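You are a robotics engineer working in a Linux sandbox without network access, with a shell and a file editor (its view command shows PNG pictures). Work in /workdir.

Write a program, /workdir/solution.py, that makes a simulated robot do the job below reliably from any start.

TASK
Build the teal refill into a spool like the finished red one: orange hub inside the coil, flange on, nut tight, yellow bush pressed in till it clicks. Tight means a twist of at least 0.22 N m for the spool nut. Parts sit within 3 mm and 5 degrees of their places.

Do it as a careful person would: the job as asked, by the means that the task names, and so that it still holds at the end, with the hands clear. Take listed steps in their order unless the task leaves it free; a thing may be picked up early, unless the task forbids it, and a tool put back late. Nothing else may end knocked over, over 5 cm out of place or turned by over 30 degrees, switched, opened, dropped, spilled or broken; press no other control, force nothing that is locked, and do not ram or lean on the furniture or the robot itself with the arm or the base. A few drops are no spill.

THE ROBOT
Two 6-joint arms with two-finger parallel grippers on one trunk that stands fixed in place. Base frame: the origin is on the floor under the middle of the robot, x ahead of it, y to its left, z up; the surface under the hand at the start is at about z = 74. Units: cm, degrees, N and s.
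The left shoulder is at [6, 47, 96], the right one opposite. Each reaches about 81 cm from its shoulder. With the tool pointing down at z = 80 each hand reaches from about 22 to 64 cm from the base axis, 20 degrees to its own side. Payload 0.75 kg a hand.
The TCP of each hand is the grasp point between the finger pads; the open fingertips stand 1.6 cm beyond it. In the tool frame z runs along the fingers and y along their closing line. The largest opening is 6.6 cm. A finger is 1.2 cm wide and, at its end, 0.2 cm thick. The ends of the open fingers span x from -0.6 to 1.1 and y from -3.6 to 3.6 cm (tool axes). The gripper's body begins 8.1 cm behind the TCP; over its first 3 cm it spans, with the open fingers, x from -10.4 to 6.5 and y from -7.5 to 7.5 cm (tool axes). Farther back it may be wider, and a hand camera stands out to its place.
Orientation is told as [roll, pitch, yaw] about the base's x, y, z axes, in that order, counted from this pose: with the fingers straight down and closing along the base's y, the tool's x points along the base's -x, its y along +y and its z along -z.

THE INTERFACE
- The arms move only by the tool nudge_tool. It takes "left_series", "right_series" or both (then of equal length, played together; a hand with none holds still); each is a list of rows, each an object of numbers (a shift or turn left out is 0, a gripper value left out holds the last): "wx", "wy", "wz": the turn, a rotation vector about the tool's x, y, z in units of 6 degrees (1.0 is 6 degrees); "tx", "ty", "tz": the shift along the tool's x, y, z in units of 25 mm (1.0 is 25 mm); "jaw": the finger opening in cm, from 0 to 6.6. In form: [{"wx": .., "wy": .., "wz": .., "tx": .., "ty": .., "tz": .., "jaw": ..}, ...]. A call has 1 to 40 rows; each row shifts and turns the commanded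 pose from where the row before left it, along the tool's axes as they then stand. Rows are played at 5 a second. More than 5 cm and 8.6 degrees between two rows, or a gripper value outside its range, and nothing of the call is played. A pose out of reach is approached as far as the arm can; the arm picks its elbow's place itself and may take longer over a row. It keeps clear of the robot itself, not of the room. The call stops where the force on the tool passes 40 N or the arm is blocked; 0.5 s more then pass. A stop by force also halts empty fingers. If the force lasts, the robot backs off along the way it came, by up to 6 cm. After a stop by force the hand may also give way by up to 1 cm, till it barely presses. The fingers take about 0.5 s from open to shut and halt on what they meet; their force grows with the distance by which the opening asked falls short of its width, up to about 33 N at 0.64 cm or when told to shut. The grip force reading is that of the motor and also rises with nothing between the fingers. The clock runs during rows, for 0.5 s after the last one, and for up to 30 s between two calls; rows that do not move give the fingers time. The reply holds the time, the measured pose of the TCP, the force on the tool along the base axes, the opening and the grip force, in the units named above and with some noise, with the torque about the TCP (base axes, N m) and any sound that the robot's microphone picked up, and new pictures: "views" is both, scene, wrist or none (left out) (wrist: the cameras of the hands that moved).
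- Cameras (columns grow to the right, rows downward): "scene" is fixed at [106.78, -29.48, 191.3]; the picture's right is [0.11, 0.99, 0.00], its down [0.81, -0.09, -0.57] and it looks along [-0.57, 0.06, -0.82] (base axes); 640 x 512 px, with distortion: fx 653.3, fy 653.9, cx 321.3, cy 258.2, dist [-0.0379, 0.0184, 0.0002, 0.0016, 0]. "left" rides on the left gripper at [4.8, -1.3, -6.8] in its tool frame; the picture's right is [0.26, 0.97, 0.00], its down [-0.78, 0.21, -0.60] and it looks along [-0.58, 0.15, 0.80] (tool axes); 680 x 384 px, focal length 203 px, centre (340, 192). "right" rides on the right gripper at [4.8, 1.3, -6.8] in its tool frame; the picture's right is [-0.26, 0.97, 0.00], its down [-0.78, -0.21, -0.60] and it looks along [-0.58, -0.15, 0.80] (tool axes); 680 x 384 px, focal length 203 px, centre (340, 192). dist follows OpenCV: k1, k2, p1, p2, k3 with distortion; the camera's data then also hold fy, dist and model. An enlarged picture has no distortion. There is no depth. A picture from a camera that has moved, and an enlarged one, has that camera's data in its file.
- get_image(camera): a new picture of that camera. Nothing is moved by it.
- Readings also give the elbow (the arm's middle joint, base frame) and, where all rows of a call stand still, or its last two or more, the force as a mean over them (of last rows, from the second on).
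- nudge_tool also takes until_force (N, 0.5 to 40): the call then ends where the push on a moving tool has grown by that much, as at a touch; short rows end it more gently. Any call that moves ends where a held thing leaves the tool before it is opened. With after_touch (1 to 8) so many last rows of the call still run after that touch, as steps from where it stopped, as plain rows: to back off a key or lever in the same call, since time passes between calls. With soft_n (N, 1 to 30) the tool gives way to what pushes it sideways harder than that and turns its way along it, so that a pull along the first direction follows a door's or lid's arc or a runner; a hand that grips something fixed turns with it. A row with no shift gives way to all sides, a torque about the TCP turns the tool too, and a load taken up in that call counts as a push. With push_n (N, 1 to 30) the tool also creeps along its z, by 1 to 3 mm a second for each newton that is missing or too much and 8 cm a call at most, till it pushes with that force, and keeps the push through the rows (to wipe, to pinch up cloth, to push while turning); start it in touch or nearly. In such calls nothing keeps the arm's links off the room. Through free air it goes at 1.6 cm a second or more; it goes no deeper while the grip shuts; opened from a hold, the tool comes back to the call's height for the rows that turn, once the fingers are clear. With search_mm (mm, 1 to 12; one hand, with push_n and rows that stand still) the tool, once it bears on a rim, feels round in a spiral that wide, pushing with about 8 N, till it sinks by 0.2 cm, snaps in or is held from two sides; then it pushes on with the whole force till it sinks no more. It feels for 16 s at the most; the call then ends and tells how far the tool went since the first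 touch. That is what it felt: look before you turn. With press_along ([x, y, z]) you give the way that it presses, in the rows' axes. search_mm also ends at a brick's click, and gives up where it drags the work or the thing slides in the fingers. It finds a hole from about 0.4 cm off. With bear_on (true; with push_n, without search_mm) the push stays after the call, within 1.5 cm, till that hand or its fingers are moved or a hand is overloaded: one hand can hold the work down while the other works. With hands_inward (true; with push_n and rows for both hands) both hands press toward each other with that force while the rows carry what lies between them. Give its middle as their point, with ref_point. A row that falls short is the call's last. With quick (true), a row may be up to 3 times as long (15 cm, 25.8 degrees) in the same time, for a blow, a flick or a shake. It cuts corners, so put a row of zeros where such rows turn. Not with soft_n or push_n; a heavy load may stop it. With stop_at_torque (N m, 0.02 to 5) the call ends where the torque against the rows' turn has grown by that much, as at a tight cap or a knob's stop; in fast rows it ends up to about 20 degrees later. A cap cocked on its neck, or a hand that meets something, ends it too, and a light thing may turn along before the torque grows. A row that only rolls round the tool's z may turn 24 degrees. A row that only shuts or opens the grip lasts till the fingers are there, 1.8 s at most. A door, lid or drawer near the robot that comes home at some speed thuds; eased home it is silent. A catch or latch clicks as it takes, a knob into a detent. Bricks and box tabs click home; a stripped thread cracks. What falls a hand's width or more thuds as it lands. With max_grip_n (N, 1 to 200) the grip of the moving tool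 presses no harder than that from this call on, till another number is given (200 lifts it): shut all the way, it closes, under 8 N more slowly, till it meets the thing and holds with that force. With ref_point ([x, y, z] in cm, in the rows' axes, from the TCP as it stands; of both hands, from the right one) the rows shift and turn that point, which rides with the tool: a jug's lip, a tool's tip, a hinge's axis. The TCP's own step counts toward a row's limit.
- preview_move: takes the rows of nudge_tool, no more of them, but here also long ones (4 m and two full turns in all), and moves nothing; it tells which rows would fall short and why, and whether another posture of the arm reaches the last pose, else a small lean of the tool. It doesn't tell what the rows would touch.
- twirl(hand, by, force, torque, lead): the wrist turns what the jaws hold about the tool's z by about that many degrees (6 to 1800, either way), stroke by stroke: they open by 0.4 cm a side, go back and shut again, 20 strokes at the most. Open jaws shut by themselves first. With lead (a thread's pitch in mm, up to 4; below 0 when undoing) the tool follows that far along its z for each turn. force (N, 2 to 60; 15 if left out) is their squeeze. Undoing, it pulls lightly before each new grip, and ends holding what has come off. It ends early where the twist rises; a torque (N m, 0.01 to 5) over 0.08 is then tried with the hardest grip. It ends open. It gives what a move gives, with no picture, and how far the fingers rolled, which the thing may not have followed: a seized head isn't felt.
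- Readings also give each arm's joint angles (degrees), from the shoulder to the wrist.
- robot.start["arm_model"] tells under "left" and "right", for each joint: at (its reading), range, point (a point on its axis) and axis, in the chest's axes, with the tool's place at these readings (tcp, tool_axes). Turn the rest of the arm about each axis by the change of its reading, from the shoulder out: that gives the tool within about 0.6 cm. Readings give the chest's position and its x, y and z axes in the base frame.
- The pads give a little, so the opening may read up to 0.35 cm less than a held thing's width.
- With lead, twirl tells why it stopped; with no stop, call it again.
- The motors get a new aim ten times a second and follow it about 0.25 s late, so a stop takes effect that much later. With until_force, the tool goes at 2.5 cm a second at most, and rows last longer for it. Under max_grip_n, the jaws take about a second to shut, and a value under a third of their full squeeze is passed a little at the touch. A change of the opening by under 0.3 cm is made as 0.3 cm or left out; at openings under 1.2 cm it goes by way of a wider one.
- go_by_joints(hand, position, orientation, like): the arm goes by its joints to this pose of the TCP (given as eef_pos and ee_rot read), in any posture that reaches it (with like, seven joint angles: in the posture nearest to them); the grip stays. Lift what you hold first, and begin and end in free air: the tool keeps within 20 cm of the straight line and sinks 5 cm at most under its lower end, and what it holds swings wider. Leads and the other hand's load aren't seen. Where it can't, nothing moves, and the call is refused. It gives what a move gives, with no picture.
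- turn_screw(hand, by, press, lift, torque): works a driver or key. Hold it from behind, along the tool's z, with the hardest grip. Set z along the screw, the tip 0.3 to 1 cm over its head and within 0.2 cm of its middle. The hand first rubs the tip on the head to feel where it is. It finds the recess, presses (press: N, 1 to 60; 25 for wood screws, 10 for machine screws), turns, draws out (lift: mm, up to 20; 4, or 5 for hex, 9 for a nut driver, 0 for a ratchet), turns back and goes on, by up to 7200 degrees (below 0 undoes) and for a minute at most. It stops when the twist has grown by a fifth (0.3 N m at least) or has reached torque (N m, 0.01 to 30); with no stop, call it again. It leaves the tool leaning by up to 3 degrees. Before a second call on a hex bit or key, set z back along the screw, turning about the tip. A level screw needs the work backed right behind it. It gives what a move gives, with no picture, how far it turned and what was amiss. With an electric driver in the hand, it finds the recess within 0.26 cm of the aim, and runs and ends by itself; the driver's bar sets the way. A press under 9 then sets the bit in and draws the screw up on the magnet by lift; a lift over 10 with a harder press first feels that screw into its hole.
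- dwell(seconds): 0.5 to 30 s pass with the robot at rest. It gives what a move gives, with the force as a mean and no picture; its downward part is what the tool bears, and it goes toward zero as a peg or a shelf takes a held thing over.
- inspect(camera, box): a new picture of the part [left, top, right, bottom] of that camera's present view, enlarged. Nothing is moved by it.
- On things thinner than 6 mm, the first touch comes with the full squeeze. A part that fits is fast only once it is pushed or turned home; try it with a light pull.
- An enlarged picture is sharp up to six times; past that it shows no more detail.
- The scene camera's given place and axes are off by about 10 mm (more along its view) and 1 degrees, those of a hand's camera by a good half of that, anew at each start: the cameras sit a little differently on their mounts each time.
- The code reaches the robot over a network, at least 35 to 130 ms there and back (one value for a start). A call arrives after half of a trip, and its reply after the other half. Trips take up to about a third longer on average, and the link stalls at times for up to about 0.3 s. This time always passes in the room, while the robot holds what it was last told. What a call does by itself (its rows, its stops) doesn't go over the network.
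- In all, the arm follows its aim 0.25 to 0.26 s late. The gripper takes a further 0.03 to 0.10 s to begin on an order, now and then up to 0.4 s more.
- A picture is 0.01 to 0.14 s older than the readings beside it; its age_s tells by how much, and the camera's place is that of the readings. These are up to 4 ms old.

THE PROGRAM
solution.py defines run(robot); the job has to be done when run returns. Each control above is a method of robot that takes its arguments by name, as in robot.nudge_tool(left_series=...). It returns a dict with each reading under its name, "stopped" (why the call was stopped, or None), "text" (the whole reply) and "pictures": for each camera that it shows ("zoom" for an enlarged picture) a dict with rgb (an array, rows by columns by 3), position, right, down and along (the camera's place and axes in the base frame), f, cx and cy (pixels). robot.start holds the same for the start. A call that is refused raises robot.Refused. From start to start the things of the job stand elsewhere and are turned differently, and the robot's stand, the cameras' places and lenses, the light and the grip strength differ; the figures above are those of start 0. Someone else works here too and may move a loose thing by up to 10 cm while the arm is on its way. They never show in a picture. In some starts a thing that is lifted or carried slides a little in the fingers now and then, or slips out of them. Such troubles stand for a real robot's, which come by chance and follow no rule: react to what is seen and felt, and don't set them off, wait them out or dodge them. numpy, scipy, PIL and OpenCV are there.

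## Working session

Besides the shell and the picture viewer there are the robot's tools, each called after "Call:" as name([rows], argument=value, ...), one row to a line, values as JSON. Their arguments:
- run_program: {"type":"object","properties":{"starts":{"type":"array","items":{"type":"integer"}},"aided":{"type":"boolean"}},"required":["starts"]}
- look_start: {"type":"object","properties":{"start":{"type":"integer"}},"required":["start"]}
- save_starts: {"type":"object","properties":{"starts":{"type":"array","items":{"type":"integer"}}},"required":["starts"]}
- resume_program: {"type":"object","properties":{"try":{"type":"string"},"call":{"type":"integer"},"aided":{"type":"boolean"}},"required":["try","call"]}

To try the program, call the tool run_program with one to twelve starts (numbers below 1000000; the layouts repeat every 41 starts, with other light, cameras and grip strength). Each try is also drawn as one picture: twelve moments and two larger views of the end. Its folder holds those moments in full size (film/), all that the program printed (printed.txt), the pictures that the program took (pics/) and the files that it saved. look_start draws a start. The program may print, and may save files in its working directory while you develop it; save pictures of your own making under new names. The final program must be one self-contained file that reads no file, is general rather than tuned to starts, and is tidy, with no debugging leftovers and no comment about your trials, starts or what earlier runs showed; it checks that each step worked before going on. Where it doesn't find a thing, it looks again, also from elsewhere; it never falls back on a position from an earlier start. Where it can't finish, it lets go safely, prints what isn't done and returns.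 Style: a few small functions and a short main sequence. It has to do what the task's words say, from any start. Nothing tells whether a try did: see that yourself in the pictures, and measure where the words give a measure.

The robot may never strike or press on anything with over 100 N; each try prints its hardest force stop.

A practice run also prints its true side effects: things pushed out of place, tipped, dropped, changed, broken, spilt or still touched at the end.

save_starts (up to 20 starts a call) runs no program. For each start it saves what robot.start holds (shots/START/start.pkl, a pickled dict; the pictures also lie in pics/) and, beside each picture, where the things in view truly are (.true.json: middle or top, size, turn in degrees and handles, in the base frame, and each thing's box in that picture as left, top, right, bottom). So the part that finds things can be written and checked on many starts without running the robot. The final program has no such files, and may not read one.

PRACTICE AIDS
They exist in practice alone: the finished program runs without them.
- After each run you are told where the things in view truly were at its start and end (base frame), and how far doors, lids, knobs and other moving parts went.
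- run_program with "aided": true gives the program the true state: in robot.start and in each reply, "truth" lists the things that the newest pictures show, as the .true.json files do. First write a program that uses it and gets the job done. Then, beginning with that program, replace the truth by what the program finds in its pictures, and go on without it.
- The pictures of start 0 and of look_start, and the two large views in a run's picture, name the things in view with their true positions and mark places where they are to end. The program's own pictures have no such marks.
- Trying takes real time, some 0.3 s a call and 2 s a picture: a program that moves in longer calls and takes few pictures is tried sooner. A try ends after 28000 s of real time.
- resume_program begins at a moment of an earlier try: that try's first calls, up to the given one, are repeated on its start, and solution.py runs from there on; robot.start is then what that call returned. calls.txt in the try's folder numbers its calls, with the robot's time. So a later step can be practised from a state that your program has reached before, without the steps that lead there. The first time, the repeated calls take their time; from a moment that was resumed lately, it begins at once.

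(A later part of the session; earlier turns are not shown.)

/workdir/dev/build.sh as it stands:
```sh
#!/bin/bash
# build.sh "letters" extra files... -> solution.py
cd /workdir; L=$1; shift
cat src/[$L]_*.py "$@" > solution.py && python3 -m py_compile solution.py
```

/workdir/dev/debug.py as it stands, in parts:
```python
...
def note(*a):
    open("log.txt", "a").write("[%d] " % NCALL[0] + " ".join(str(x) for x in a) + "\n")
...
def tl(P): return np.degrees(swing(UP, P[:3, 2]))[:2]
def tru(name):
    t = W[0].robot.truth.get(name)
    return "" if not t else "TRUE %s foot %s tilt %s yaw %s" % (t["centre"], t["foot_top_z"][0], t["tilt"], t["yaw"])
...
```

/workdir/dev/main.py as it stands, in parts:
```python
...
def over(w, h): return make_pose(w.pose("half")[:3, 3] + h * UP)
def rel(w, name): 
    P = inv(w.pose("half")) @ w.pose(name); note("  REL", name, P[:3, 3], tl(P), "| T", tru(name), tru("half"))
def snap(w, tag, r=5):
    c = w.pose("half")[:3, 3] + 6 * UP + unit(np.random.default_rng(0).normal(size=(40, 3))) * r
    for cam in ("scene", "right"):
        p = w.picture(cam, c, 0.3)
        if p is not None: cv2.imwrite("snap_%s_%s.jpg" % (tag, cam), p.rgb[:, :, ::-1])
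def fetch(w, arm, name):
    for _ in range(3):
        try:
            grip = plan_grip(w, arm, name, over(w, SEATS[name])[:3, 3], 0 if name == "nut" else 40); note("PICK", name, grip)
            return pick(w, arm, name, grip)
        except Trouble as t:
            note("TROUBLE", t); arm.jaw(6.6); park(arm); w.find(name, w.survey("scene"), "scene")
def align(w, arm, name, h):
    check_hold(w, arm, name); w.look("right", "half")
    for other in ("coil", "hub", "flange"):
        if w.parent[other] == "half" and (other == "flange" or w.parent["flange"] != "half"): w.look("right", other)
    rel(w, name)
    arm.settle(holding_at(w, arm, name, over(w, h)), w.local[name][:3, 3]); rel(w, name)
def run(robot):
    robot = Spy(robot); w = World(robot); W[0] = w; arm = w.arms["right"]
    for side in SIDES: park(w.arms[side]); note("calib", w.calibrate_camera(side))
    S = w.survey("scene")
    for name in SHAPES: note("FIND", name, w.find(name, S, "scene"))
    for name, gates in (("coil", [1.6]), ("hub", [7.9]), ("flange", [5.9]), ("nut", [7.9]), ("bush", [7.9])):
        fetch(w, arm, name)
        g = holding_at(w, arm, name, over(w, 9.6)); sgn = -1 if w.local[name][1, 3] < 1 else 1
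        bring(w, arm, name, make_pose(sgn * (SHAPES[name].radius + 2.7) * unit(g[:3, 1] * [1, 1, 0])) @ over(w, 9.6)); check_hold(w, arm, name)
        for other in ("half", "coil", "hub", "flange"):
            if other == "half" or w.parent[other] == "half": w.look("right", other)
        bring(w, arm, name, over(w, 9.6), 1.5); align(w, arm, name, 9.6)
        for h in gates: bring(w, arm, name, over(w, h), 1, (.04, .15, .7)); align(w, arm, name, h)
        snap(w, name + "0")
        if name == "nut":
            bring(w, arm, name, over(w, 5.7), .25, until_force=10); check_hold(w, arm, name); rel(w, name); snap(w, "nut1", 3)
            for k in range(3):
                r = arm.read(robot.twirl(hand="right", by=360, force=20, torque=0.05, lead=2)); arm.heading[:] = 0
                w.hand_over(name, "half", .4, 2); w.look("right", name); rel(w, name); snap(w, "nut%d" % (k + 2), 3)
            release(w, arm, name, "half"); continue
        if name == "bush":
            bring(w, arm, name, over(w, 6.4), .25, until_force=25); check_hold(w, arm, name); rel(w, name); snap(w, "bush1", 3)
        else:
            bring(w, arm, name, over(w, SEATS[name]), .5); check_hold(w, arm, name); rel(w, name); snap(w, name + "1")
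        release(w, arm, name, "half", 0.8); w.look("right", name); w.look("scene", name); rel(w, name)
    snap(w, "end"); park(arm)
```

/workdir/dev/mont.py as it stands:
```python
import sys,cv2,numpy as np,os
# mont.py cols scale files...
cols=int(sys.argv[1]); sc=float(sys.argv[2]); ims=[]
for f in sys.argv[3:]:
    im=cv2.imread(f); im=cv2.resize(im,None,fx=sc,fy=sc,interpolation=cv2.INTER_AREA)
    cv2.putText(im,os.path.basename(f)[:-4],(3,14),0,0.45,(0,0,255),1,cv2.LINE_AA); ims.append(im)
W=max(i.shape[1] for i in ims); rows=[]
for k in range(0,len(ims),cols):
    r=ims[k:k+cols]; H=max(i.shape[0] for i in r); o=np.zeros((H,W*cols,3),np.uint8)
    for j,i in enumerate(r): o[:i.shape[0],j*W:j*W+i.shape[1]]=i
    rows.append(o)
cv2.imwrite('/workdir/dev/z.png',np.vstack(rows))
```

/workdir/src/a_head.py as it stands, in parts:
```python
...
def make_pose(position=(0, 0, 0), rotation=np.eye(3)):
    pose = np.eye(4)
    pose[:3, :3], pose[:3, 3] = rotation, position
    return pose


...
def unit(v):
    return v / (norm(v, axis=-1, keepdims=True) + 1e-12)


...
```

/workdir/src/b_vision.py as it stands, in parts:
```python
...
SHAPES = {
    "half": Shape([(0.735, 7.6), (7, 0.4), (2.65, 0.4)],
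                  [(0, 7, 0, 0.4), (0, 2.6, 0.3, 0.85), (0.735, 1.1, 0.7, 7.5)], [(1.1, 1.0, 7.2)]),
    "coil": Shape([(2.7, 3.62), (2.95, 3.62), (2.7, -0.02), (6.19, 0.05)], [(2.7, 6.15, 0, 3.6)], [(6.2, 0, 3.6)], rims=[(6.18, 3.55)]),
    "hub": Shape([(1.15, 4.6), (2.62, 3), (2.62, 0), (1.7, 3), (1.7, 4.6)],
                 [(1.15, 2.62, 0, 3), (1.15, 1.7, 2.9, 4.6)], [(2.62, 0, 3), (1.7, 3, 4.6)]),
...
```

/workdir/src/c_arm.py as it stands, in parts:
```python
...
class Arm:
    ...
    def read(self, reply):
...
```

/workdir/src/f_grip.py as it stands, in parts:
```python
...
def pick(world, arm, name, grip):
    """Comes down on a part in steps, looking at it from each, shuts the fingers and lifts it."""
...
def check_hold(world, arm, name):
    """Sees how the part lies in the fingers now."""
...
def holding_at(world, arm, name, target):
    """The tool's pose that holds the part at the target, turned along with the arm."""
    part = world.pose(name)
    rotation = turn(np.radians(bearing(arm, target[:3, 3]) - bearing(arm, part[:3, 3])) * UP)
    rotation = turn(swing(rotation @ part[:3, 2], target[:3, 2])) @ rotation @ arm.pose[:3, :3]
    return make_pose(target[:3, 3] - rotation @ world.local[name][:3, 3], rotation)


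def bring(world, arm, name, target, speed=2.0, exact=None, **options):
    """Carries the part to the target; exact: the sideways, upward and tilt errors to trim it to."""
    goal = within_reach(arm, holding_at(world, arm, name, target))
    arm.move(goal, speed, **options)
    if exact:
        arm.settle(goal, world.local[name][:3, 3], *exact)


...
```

Call:
run_program(starts=[44], aided=true)

```text
start 44: the program crashed; ended at 30 s after 25 calls; force stops 0; side effects: none; picture: runs/010_start44/film.png
truly, at the start (base frame, cm): empty spool half middle [37.0, -37.8, 77.8], turned 178.0 degrees; teal refill coil middle [44.0, -19.5, 75.8], turned 41.0 degrees; orange hub middle [42.3, -2.5, 76.7], turned -89.0 degrees; top flange middle [38.6, -61.7, 74.9], turned -115.0 degrees; spool nut middle [35.0, -2.7, 75.1], turned -89.0 degrees; yellow bush middle [29.6, -2.9, 75.5], turned -89.0 degrees; purple parts tray middle [36.8, -2.7, 74.7], turned -89.0 degrees; finished red spool middle [62.1, -46.6, 78.3], turned -97.0 degrees
truly, at the end (base frame, cm): empty spool half middle [37.0, -37.8, 77.8], turned 178.0 degrees; teal refill coil middle [42.6, -18.2, 75.8], turned 42.0 degrees; orange hub middle [42.3, -2.5, 76.7], turned -89.0 degrees; top flange middle [38.6, -61.7, 74.9], turned -115.0 degrees; spool nut middle [35.0, -2.7, 75.1], turned -89.0 degrees; yellow bush middle [29.6, -2.9, 75.5], turned -89.0 degrees; finished red spool middle [62.1, -46.6, 78.3], turned -97.0 degrees; purple parts tray middle [36.8, -2.7, 74.7], turned -89.0 degrees
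Traceback (most recent call last):
  File "solution.py", line 904, in run
    bring(w, arm, name, make_pose(sgn * (SHAPES[name].radius + 2.7) * unit(g[:3, 1] * [1, 1, 0])) @ over(w, 9.6)); check_hold(w, arm, name)
                                                                                                                   ~~~~~~~~~~^^^^^^^^^^^^^^
  File "solution.py", line 791, in check_hold
    require(arm.gap > GRIPS[name][2] / 2, f"the {name} slipped out of the fingers")
    ~~~~~~~^^^^^^^^^^^^^^^^^^^^^^^^^^^^^^^^^^^^^^^^^^^^^^^^^^^^^^^^^^^^^^^^^^^^^^^^
  File "solution.py", line 762, in require
    raise Trouble(what)
<run_path>.Trouble: the coil slipped out of the fingers
```

```bash
cd /workdir/runs/010_start44 && tail -n +16 log.txt | cut -c1-200; cut -c1-160 calls.log | tail -12; python3 ../../dev/mont.py 3 0.7 $(ls fit*.jpg | tail -4) film/$(ls film | tail -1)
```

```text
[12]    fit009 scene bush sh0.95 n140 b1.00 reach1.8 d[-0.09 -0.11  0.22] tilt[-0.05  0.01]
[12] FIND bush True
[12] PICK coil (np.float64(0.0), np.int64(0), -1)
[15]    fit010 wrist coil sh0.93 n328 b1.00 reach7.7 d[-0.71  0.49  0.04] tilt[2.13 2.08]
[17]    fit011 wrist coil sh0.95 n295 b1.00 reach0.5 d[-0.06  0.04 -0.02] tilt[-0.23 -0.28]
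[17]    settle 0: [-0.01 -0.02 -0.15] -> [-0.01 -0.02 -0.15] [ 0.3 -0.3 -0.1]
[18]    settle 0: [ 0.04  0.03 -0.05] -> [ 0.04  0.03 -0.05] [-0.2 -0.2 -0.1]
[19]    fit012 wrist coil sh0.93 n258 b1.00 reach0.4 d[-0.04  0.01  0.01] tilt[-0.17 -0.03]
[21]    fit013 wrist coil sh0.95 n226 b1.00 reach1.0 d[-0.06 -0.02 -0.  ] tilt[-0.16  0.04]
[23]    fit014 wrist coil sh0.95 n223 b1.00 reach1.0 d[ 0.01 -0.    0.  ] tilt[-1.04  0.71]
[24]   !! nudge_tool {} stopped in row 6 (right hand): the held thing left the tool; the commanded pose is now the measured one ['stopped in row 6 (right hand): the held thing left the tool; the comma
[1] t4.1 nudge l n17  p[28.92, 39.83, 96.89] r[-0.8, -0.6, -17.2] F[8.6, -3.1, 0.6] T[-0.17, -0.24, 0.07] gap 6.61 gf 0.2
[3] t6.4 nudge r n6  p[29.03, -39.98, 96.85] r[0.0, 0.6, 17.0] F[-0.9, -0.5, 4.6] T[-0.01, 0.18, -0.05] gap 6.61 gf 0.1
[13] t11.9 nudge r n3  p[29.07, -39.99, 96.75] r[-0.1, 0.6, 17.2] F[3.3, 1.5, 4.3] T[0.01, 0.32, -0.08] gap 5.19 gf 0.1
[14] t15.4 nudge r n14  p[41.81, -16.06, 87.62] r[-5.4, -0.2, 34.9] F[-11.4, -10.5, -0.9] T[0.31, -0.08, -0.02] gap 5.19 gf 0.0
[16] t17.4 nudge r n5  p[41.43, -15.86, 81.74] r[-2.8, 0.6, 33.5] F[1.5, 1.7, 4.1] T[-0.31, 0.11, 0.1] gap 5.19 gf 0.0
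[18] t19.7 nudge r n6  p[41.5, -15.9, 78.63] r[-2.6, 0.1, 33.3] F[2.6, 2.3, 5.1] T[-0.1, 0.27, -0.06] gap 5.19 gf 0.1
[20] t21.4 nudge r n3  p[41.5, -15.93, 78.6] r[-2.6, 0.1, 33.2] F[-1.3, 0.4, 7.6] T[0.0, 0.27, 0.09] gap 3.54 gf 33.1
[22] t23.4 nudge r n5  p[41.27, -16.15, 80.77] r[-2.8, 1.2, 33.1] F[-0.4, 0.9, -11.3] T[0.23, -0.23, 0.04] gap 3.54 gf 33.1
[24] t26.0 nudge r n6  p[41.24, -16.09, 88.57] r[-2.4, 0.9, 33.9] F[-2.5, -3.4, -0.6] T[0.16, -0.23, 0.01] gap 0.0 gf 25.5
[25] t29.7 nudge r n15  p[39.58, -41.85, 88.01] r[-1.8, 0.1, -1.7] F[12.6, 3.3, -2.4] T[-0.05, 0.27, -0.01] gap 0.0 gf 25.7
```

View /workdir/dev/z.png

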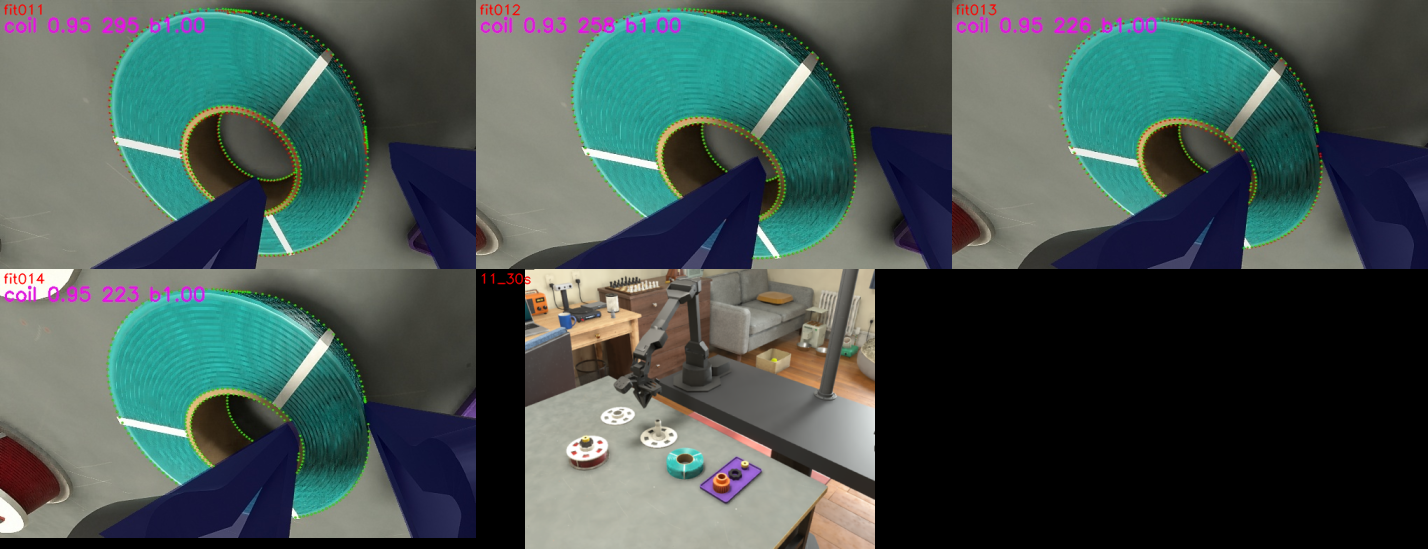

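```bash
cd /workdir && python3 - <<'EOF'
p='dev/main.py'; s=open(p).read()
s=s.replace("            return pick(w, arm, name, grip)\n",'''            pick(w, arm, name, grip); check_hold(w, arm, name)
            g = holding_at(w, arm, name, over(w, 9.6)); sgn = -1 if w.local[name][1, 3] < 1 else 1
            bring(w, arm, name, make_pose(sgn * (SHAPES[name].radius + 2.7) * unit(g[:3, 1] * [1, 1, 0])) @ over(w, 9.6)); return check_hold(w, arm, name)
''')
s=s.replace('''        g = holding_at(w, arm, name, over(w, 9.6)); sgn = -1 if w.local[name][1, 3] < 1 else 1
        bring(w, arm, name, make_pose(sgn * (SHAPES[name].radius + 2.7) * unit(g[:3, 1] * [1, 1, 0])) @ over(w, 9.6)); check_hold(w, arm, name)
        for other''','''        for other''')
s=s.replace('note("  REL", name, P[:3, 3], tl(P), "| T", tru(name), tru("half"))','note("  REL", name, P[:3, 3], tl(P), "| T", trel(name))')
s=s.replace('''def snap(''','''def trel(name):
    T = W[0].robot.truth
    if name not in T: return ""
    d = np.array(T[name]["centre"]) - T["half"]["centre"] + [0, 0, 3.8 - SHAPES[name].height / 2]
    return "%s tilt %s yaw %s; half %s yaw %s" % (d, T[name]["tilt"], T[name]["yaw"], T["half"]["centre"], T["half"]["yaw"])
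def snap(''')
open(p,'w').write(s)
EOF
dev/build.sh abcdef dev/debug.py dev/main.py && echo ok
```

```text
ok
```

Call:
run_program(starts=[44,85,126], aided=true)

```text
start 44: the simulator could not run this start; take another

start 85: the program ran to its end; ended at 275 s after 261 calls; force stops 0; side effects: none; picture: runs/011_start85/film.png
truly, at the start (base frame, cm): empty spool half middle [37.0, -37.8, 77.8], turned 178.0 degrees; teal refill coil middle [44.0, -19.5, 75.8], turned 41.0 degrees; orange hub middle [42.3, -2.5, 76.7], turned -89.0 degrees; top flange middle [38.6, -61.7, 74.9], turned -115.0 degrees; spool nut middle [35.0, -2.7, 75.1], turned -89.0 degrees; yellow bush middle [29.6, -2.9, 75.5], turned -89.0 degrees; purple parts tray middle [36.8, -2.7, 74.7], turned -89.0 degrees; finished red spool middle [62.1, -46.6, 78.3], turned -97.0 degrees
truly, at the end (base frame, cm): empty spool half middle [37.5, -37.6, 77.8], turned 177.0 degrees; teal refill coil middle [37.5, -37.5, 76.2], turned 21.0 degrees; orange hub middle [37.5, -37.6, 77.3], turned -125.0 degrees; top flange middle [37.4, -37.6, 78.9], turned -75.0 degrees; spool nut middle [37.5, -37.6, 81.0], turned 151.0 degrees; yellow bush middle [37.5, -37.6, 81.7], turned -135.0 degrees; finished red spool middle [62.1, -46.6, 78.3], turned -97.0 degrees; purple parts tray middle [36.7, -2.8, 74.7], turned -88.0 degrees

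start 126: the program ran to its end; ended at 379 s after 275 calls; force stops 0; side effects: none; picture: runs/011_start126/film.png
truly, at the start (base frame, cm): empty spool half middle [37.0, -37.8, 77.8], turned 178.0 degrees; teal refill coil middle [44.0, -19.5, 75.8], turned 41.0 degrees; orange hub middle [42.3, -2.5, 76.7], turned -89.0 degrees; top flange middle [38.6, -61.7, 74.9], turned -115.0 degrees; spool nut middle [35.0, -2.7, 75.1], turned -89.0 degrees; yellow bush middle [29.6, -2.9, 75.5], turned -89.0 degrees; purple parts tray middle [36.8, -2.7, 74.7], turned -89.0 degrees; finished red spool middle [62.1, -46.6, 78.3], turned -97.0 degrees
truly, at the end (base frame, cm): empty spool half middle [38.0, -37.2, 77.8], turned 159.0 degrees; teal refill coil middle [38.0, -37.1, 76.2], turned 2.0 degrees; orange hub middle [38.0, -37.2, 77.3], turned -157.0 degrees; top flange middle [38.1, -37.1, 78.9], turned -128.0 degrees; spool nut middle [38.0, -37.2, 81.0], turned 128.0 degrees; yellow bush middle [38.0, -37.2, 81.7], turned -136.0 degrees; finished red spool middle [62.1, -46.6, 78.3], turned -97.0 degrees; purple parts tray middle [36.8, -2.6, 74.7], turned -89.0 degrees
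```

```bash
cd /workdir/runs/011_start85 && grep -v "fit0\|fit1" log.txt | tail -n +9 | cut -c1-330
```

```text
[12] PICK coil (np.float64(0.0), np.int64(0), -1)
[18]    settle 1: [-0.14  0.05 -0.15] -> [-0.02 -0.03  0.02] [ 0.1 -0.3  0.3]
[19]    settle 0: [ 0.07 -0.07  0.04] -> [ 0.07 -0.07  0.04] [-0.1 -0.1  0.3]
[32]   REL coil [ 0.18 -0.11  9.67] [-0.08 -0.62] | T [ 0.2  -0.1   9.69] tilt 0 yaw 20.0; half [37.0, -37.8, 77.8] yaw 178.0
[35]    settle 3: [-0.18  0.1  -0.07] -> [ 0.01 -0.04 -0.01] [-0.2  0.  -0.8]
[35]   REL coil [-0.01  0.03  9.61] [ 0.21 -0.01] | T [0.1  0.   9.59] tilt 1 yaw 22.0; half [37.0, -37.8, 77.8] yaw 178.0
[38]    settle 2: [-0.22 -0.12 -0.07] -> [-0.    0.03  0.14] [-0.   0.1 -0.3]
[40]   REL coil [ 0.09 -0.12  1.42] [-0.08  0.06] | T [ 0.1  -0.1   1.39] tilt 0 yaw 22.0; half [37.0, -37.8, 77.8] yaw 178.0
[45]    settle 5: [-0.09  0.12  0.18] -> [ 0.    0.04 -0.11] [0.4 0.1 0.2]
[45]   REL coil [-0.   -0.04  1.71] [-0.45 -0.16] | T [0.1  0.   1.69] tilt 0 yaw 22.0; half [37.0, -37.8, 77.8] yaw 178.0
[49]   REL coil [0.31 0.18 0.53] [-0.14 -0.14] | T [0.2  0.   0.49] tilt 0 yaw 22.0; half [37.2, -37.6, 77.8] yaw 178.0
[56]   REL coil [0.38 0.07 0.39] [-0.07 -0.02] | T [0.   0.1  0.39] tilt 0 yaw 22.0; half [37.4, -37.8, 77.8] yaw 178.0
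[56] PICK hub (np.float64(0.0), np.int64(8), 0)
[61]    settle 0: [-0.13 -0.07 -0.12] -> [-0.13 -0.07 -0.12] [ 0.1  0.2 -0.2]
[63]    settle 1: [ 0.03 -0.04  0.28] -> [-0.01  0.06 -0.1 ] [ 0.5 -0.3 -0.3]
[78]   REL hub [-0.09  0.01  9.62] [0.11 0.18] | T [-0.2  0.   9.8] tilt 0 yaw -124.0; half [37.4, -37.8, 77.8] yaw 178.0
[85]    settle 7: [ 0.08  0.01 -0.02] -> [-0.06 -0.14 -0.07] [-0.4  0.4  0.5]
[85]   REL hub [0.05 0.15 9.67] [ 0.28 -0.46] | T [-0.1  0.1  9.8] tilt 1 yaw -124.0; half [37.4, -37.8, 77.8] yaw 178.0
[89]    settle 3: [-0.11  0.03  0.03] -> [-0.03 -0.01 -0.07] [-0.1 -0.  -0.3]
[92]   REL hub [0.03 0.02 7.97] [-0.13  0.02] | T [-0.1  0.   8.1] tilt 1 yaw -124.0; half [37.4, -37.8, 77.8] yaw 178.0
[92]    settle 0: [-0.04 -0.   -0.07] -> [-0.04 -0.   -0.07] [ 0.  -0.1  0. ]
[92]   REL hub [0.03 0.02 7.97] [-0.13  0.02] | T [-0.1  0.   8.1] tilt 1 yaw -124.0; half [37.4, -37.8, 77.8] yaw 178.0
[96]   REL hub [0.21 0.11 1.06] [-0.12 -0.53] | T [0.  0.  1.1] tilt 1 yaw -124.0; half [37.5, -37.7, 77.8] yaw 178.0
[103]   REL hub [0.34 0.15 0.92] [0.02 0.02] | T [0. 0. 1.] tilt 0 yaw -124.0; half [37.5, -37.7, 77.8] yaw 178.0
[103] PICK flange (np.float64(0.0), np.int64(0), 0)
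[109]    settle 1: [-0.23  0.22 -0.27] -> [0.07 0.05 0.09] [-0.1 -0.   0.1]
[110]    settle 0: [ 0.11 -0.01 -0.01] -> [ 0.11 -0.01 -0.01] [-0.1 -0.   0.1]
[127]   REL flange [ 0.07 -0.09  9.51] [-0.8   0.05] | T [-0.1  -0.2   9.73] tilt 1 yaw -74.0; half [37.5, -37.7, 77.8] yaw 178.0
[130]    settle 3: [-0.08  0.11  0.09] -> [ 0.03 -0.03 -0.02] [-0.  -0.2  0.1]
[130]   REL flange [-0.04  0.05  9.62] [-0.11  0.17] | T [-0.2  -0.1   9.84] tilt 0 yaw -74.0; half [37.5, -37.7, 77.8] yaw 178.0
[132]    settle 1: [-0.06  0.07 -0.05] -> [-0.01 -0.03  0.06] [0.1 0.1 0.2]
[136]   REL flange [ 0.03 -0.    5.83] [-0.24 -0.02] | T [-0.1  -0.1   6.04] tilt 0 yaw -74.0; half [37.5, -37.7, 77.8] yaw 178.0
[136]    settle 0: [-0.04  0.02  0.07] -> [-0.04  0.02  0.07] [ 0.1 -0.   0. ]
[136]   REL flange [ 0.03 -0.    5.83] [-0.24 -0.02] | T [-0.1  -0.1   6.04] tilt 0 yaw -74.0; half [37.5, -37.7, 77.8] yaw 178.0
[140]   REL flange [0.02 0.05 4.16] [0.24 3.19] | T [-0.1  -0.1   4.34] tilt 3 yaw -74.0; half [37.5, -37.7, 77.8] yaw 178.0
[147]   REL flange [0.13 0.09 3.91] [-0.03 -0.1 ] | T [-0.2   0.    4.04] tilt 0 yaw -74.0; half [37.5, -37.7, 77.8] yaw 178.0
[147] PICK nut (np.float64(-32.15247264609867), np.int64(0), 0)
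[152]    settle 0: [-0.11 -0.04 -0.2 ] -> [-0.11 -0.04 -0.2 ] [ 0.1  0.6 -0.6]
[154]    settle 1: [0.05 0.06 0.2 ] -> [-0.07  0.02  0.11] [ 0.1 -0.2  0. ]
[171]   REL nut [-0.14 -0.06  9.43] [-0.29  2.73] | T [-0.3 -0.2  9.6] tilt 1 yaw -130.0; half [37.5, -37.7, 77.8] yaw 178.0
[178]    settle 7: [0.11 0.07 0.17] -> [-0.04  0.02 -0.03] [0.1 0.7 0.3]
[178]   REL nut [ 0.02 -0.01  9.63] [-0.11 -0.79] | T [-0.1 -0.2  9.8] tilt 3 yaw -130.0; half [37.5, -37.7, 77.8] yaw 178.0
[179]    settle 0: [-0.   -0.01  0.07] -> [-0.   -0.01  0.07] [ 0.1 -0.5 -0.2]
[182]   REL nut [ 0.12 -0.02  7.73] [-0.68 -2.33] | T [-0.1 -0.1  8. ] tilt 2 yaw -130.0; half [37.5, -37.7, 77.8] yaw 178.0
[184]    settle 2: [-0.13  0.03  0.17] -> [-0.03  0.03  0.02] [ 0.1 -0.1 -0.1]
[184]   REL nut [ 0.01 -0.02  7.88] [-0.19 -0.02] | T [-0.2 -0.2  8.1] tilt 1 yaw -130.0; half [37.5, -37.7, 77.8] yaw 178.0
[187]   !! nudge_tool {'until_force': 10} stopped in row 11 (right hand): the force on the tool changed by as much as was asked; the commanded pose now lies on the row's line, as far along as the tool got ["stopped in row 11 (right hand): the force on the tool changed by as much as was asked; the commanded pose now lies on the r
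[188]   REL nut [0.03 0.03 6.14] [0.57 1.35] | T [0.  0.  6.4] tilt 0 yaw -129.0; half [37.3, -37.8, 77.8] yaw 178.0
[191]   !! twirl {'hand': 'right', 'by': 360, 'force': 20, 'torque': 0.05, 'lead': 2} the twist at the wrist rose to the torque asked for ['fingers rolled: 26.0', 'strokes: 2', 'stopped: the twist at the wrist rose to the torque asked for']
[192]   REL nut [0.09 0.1  6.11] [1.12 1.5 ] | T [0.  0.  6.3] tilt 0 yaw -156.0; half [37.4, -37.7, 77.8] yaw 178.0
[195]   !! twirl {'hand': 'right', 'by': 360, 'force': 20, 'torque': 0.05, 'lead': 2} the twist at the wrist rose to the torque asked for ['fingers rolled: 26.0', 'strokes: 2', 'stopped: the twist at the wrist rose to the torque asked for']
[196]   REL nut [0.16 0.16 6.09] [1.29 1.69] | T [0.  0.  6.3] tilt 0 yaw 177.0; half [37.5, -37.7, 77.8] yaw 178.0
[199]   !! twirl {'hand': 'right', 'by': 360, 'force': 20, 'torque': 0.05, 'lead': 2} the twist at the wrist rose to the torque asked for ['fingers rolled: 26.0', 'strokes: 2', 'stopped: the twist at the wrist rose to the torque asked for']
[200]   REL nut [0.26 0.23 6.08] [1.29 0.55] | T [0.  0.  6.3] tilt 0 yaw 151.0; half [37.6, -37.6, 77.8] yaw 177.0
[205] PICK bush (np.float64(0.0), np.int64(0), 0)
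[210]    settle 0: [ 0.   -0.14 -0.07] -> [ 0.   -0.14 -0.07] [ 0.1 -0.1 -0.1]
[211]    settle 0: [-0.02 -0.07 -0.11] -> [-0.02 -0.07 -0.11] [-0.4  0.2 -0.3]
[228]   REL bush [-0.15  0.    9.56] [-0.04  0.29] | T [-0.3 -0.1  9.8] tilt 0 yaw -135.0; half [37.6, -37.6, 77.8] yaw 177.0
[235]    settle 7: [0.13 0.   0.04] -> [ 0.15  0.08 -0.  ] [ 0.5 -0.2 -0.4]
[235]   REL bush [-0.17 -0.08  9.6 ] [-0.52  0.09] | T [-0.3 -0.2  9.8] tilt 1 yaw -135.0; half [37.6, -37.6, 77.8] yaw 177.0
[242]    settle 6: [-0.12 -0.19  0.13] -> [-0.02  0.04 -0.01] [ 0.1  0.4 -0.2]
[245]   REL bush [ 0.   -0.05  7.92] [-0.05 -0.6 ] | T [-0.2 -0.1  8.1] tilt 1 yaw -135.0; half [37.6, -37.6, 77.8] yaw 177.0
[246]    settle 1: [-0.02  0.06 -0.02] -> [-0.    0.   -0.02] [-0.   0.5 -0.1]
[246]   REL bush [-0.02  0.    7.92] [ 0.01 -0.63] | T [-0.2 -0.1  8.1] tilt 1 yaw -135.0; half [37.6, -37.6, 77.8] yaw 177.0
[250]   REL bush [0.08 0.12 6.53] [0.03 0.39] | T [0.  0.  6.7] tilt 0 yaw -135.0; half [37.5, -37.6, 77.8] yaw 177.0
[257]   REL bush [0.24 0.21 6.55] [ 0.14 -0.09] | T [0.  0.  6.7] tilt 0 yaw -135.0; half [37.5, -37.6, 77.8] yaw 177.0
```

```bash
cd /workdir/runs/011_start126 && grep "!!\|TROUBLE" log.txt | cut -c1-500; grep "REL nut\|REL bush" log.txt | tail -14 | cut -c1-200; grep -A3 "until_force\|twirl" calls.log | cut -c1-220; cd ../011_start85; python3 ../../dev/mont.py 4 0.62 snap_coil1_right.jpg snap_hub0_right.jpg snap_flange0_right.jpg snap_nut0_right.jpg snap_nut1_right.jpg snap_nut4_right.jpg snap_bush0_right.jpg snap_bush1_right.jpg snap_coil1_scene.jpg snap_nut1_scene.jpg snap_nut4_scene.jpg snap_end_scene.jpg
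```

```text
[108] TROUBLE the flange is not where it was
[204]   !! nudge_tool {'until_force': 10} stopped in row 6 (right hand): the force on the tool changed by as much as was asked; the commanded pose now lies on the row's line, as far along as the tool got ["stopped in row 6 (right hand): the force on the tool changed by as much as was asked; the commanded pose now lies on the row's line, as far along as the tool got"]
[208]   !! twirl {'hand': 'right', 'by': 360, 'force': 20, 'torque': 0.05, 'lead': 2} the twist at the wrist rose to the torque asked for ['fingers rolled: 26.0', 'strokes: 2', 'stopped: the twist at the wrist rose to the torque asked for']
[212]   !! twirl {'hand': 'right', 'by': 360, 'force': 20, 'torque': 0.05, 'lead': 2} the twist at the wrist rose to the torque asked for ['fingers rolled: 47.0', 'strokes: 2', 'stopped: the twist at the wrist rose to the torque asked for']
[216]   !! twirl {'hand': 'right', 'by': 360, 'force': 20, 'torque': 0.05, 'lead': 2} the twist at the wrist rose to the torque asked for ['fingers rolled: 76.0', 'strokes: 3', 'stopped: the twist at the wrist rose to the torque asked for']
[190]   REL nut [-0.14 -0.06  9.38] [-0.99  2.14] | T [-0.2  0.   9.5] tilt 1 yaw -130.0; half [37.2, -37.8, 77.8] yaw 178.0
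[191]   REL nut [-0.01  0.06  9.63] [-0.39 -0.08] | T [-0.1  0.1  9.8] tilt 2 yaw -129.0; half [37.2, -37.8, 77.8] yaw 178.0
[196]   REL nut [0.06 0.   7.75] [ 0.05 -2.24] | T [-0.1  0.1  7.9] tilt 2 yaw -130.0; half [37.2, -37.8, 77.8] yaw 178.0
[201]   REL nut [0.01 0.01 7.88] [0.17 0.04] | T [-0.1  0.1  8. ] tilt 1 yaw -129.0; half [37.2, -37.8, 77.8] yaw 178.0
[205]   REL nut [-0.13  0.01  7.24] [0.92 1.49] | T [ 0.  -0.1  7.4] tilt 1 yaw -130.0; half [37.0, -37.7, 77.8] yaw 178.0
[209]   REL nut [0.17 0.64 6.26] [1.37 1.21] | T [0.  0.  6.4] tilt 0 yaw -155.0; half [37.3, -37.1, 77.8] yaw 177.0
[213]   REL nut [0.73 0.61 6.28] [4.63 0.48] | T [0.  0.  6.3] tilt 0 yaw 158.0; half [37.9, -37.2, 77.8] yaw 160.0
[217]   REL nut [0.86 0.57 6.26] [0.79 1.25] | T [0.  0.  6.3] tilt 0 yaw 128.0; half [38.0, -37.2, 77.8] yaw 159.0
[250]   REL bush [-0.23 -0.12  9.43] [0.04 0.68] | T [-0.3 -0.1  9.5] tilt 1 yaw -135.0; half [38.0, -37.2, 77.8] yaw 159.0
[253]   REL bush [-0.03  0.03  9.52] [-0.26 -0.23] | T [-0.1  0.   9.6] tilt 1 yaw -134.0; half [38.0, -37.2, 77.8] yaw 159.0
[260]   REL bush [-0.03 -0.01  7.76] [ 0.45 -0.33] | T [-0.1  0.   7.8] tilt 1 yaw -135.0; half [38.0, -37.2, 77.8] yaw 159.0
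[260]   REL bush [-0.03 -0.01  7.76] [ 0.45 -0.33] | T [-0.1  0.   7.8] tilt 1 yaw -135.0; half [38.0, -37.2, 77.8] yaw 159.0
[264]   REL bush [0.05 0.01 6.69] [-0.22  0.54] | T [0.  0.  6.7] tilt 0 yaw -135.0; half [38.0, -37.2, 77.8] yaw 159.0
[271]   REL bush [0.06 0.01 6.65] [-0.1   0.65] | T [0.  0.  6.7] tilt 0 yaw -136.0; half [38.0, -37.2, 77.8] yaw 159.0
[204] t202.1 nudge r n11 {'until_force': 10} p[37.1, -37.87, 83.32] r[1.1, 2.4, -23.3] F[1.0, 0.7, -4.5] T[0.16, -0.28, -0.1] gap 4.43 gf 32.7
[208] t227.6 twirl r n0 {'hand': 'right', 'by': 360, 'force': 20, 'torque': 0.05, 'lead': 2} p[37.73, -37.65, 83.0] r[0.4, 2.6, -49.0] F[4.5, 1.2, 0.6] T[-0.02, 0.27, -0.07] gap 6.6 gf 0.1
[212] t274.7 twirl r n0 {'hand': 'right', 'by': 360, 'force': 20, 'torque': 0.05, 'lead': 2} p[37.86, -37.53, 81.8] r[-2.4, 1.8, -113.1] F[4.3, 1.5, 0.8] T[0.01, 0.28, -0.05] gap 6.6 gf 0.0
[216] t323.9 twirl r n0 {'hand': 'right', 'by': 360, 'force': 20, 'torque': 0.05, 'lead': 2} p[38.32, -37.36, 81.09] r[1.5, 2.6, -34.1] F[3.7, 0.7, 0.4] T[-0.03, 0.29, 0.0] gap 6.57 gf 0.1
[220] t325.8 nudge r n3  p[38.32, -37.36, 81.08] r[1.5, 2.6, -34.1] F[3.2, 0.6, 0.0] T[0.0, 0.24, -0.01] gap 6.57 gf 0.1
[221] t327.4 nudge r n5  p[38.19, -37.35, 83.45] r[1.2, 3.1, -34.0] F[-0.8, 0.6, -8.9] T[0.16, -0.23, -0.11] gap 6.57 gf 0.1
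[222] t328.8 nudge r n4  p[38.15, -37.39, 86.73] r[1.4, 2.9, -33.9] F[-0.6, -1.2, -8.5] T[0.16, -0.26, -0.08] gap 6.57 gf 0.0
--
[263] t370.4 nudge r n8 {'until_force': 25} p[38.21, -37.2, 83.65] r[1.2, -0.6, 10.5] F[2.1, -0.2, 9.8] T[-0.09, 0.36, -0.01] gap 2.29 gf 33.2
[267] t372.2 nudge r n3  p[38.14, -37.23, 83.45] r[1.1, -0.2, 10.6] F[0.6, -0.5, 4.7] T[-0.06, 0.14, 0.03] gap 3.09 gf 0.1
[268] t373.8 nudge r n5  p[38.07, -37.18, 85.98] r[1.3, -0.2, 10.9] F[0.3, -0.9, -9.1] T[-0.02, -0.29, 0.04] gap 3.09 gf 0.0
[269] t375.0 nudge r n3  p[38.01, -37.19, 86.99] r[1.4, -0.1, 11.0] F[-0.5, 0.1, -8.5] T[0.03, -0.31, 0.02] gap 3.09 gf 0.2
```

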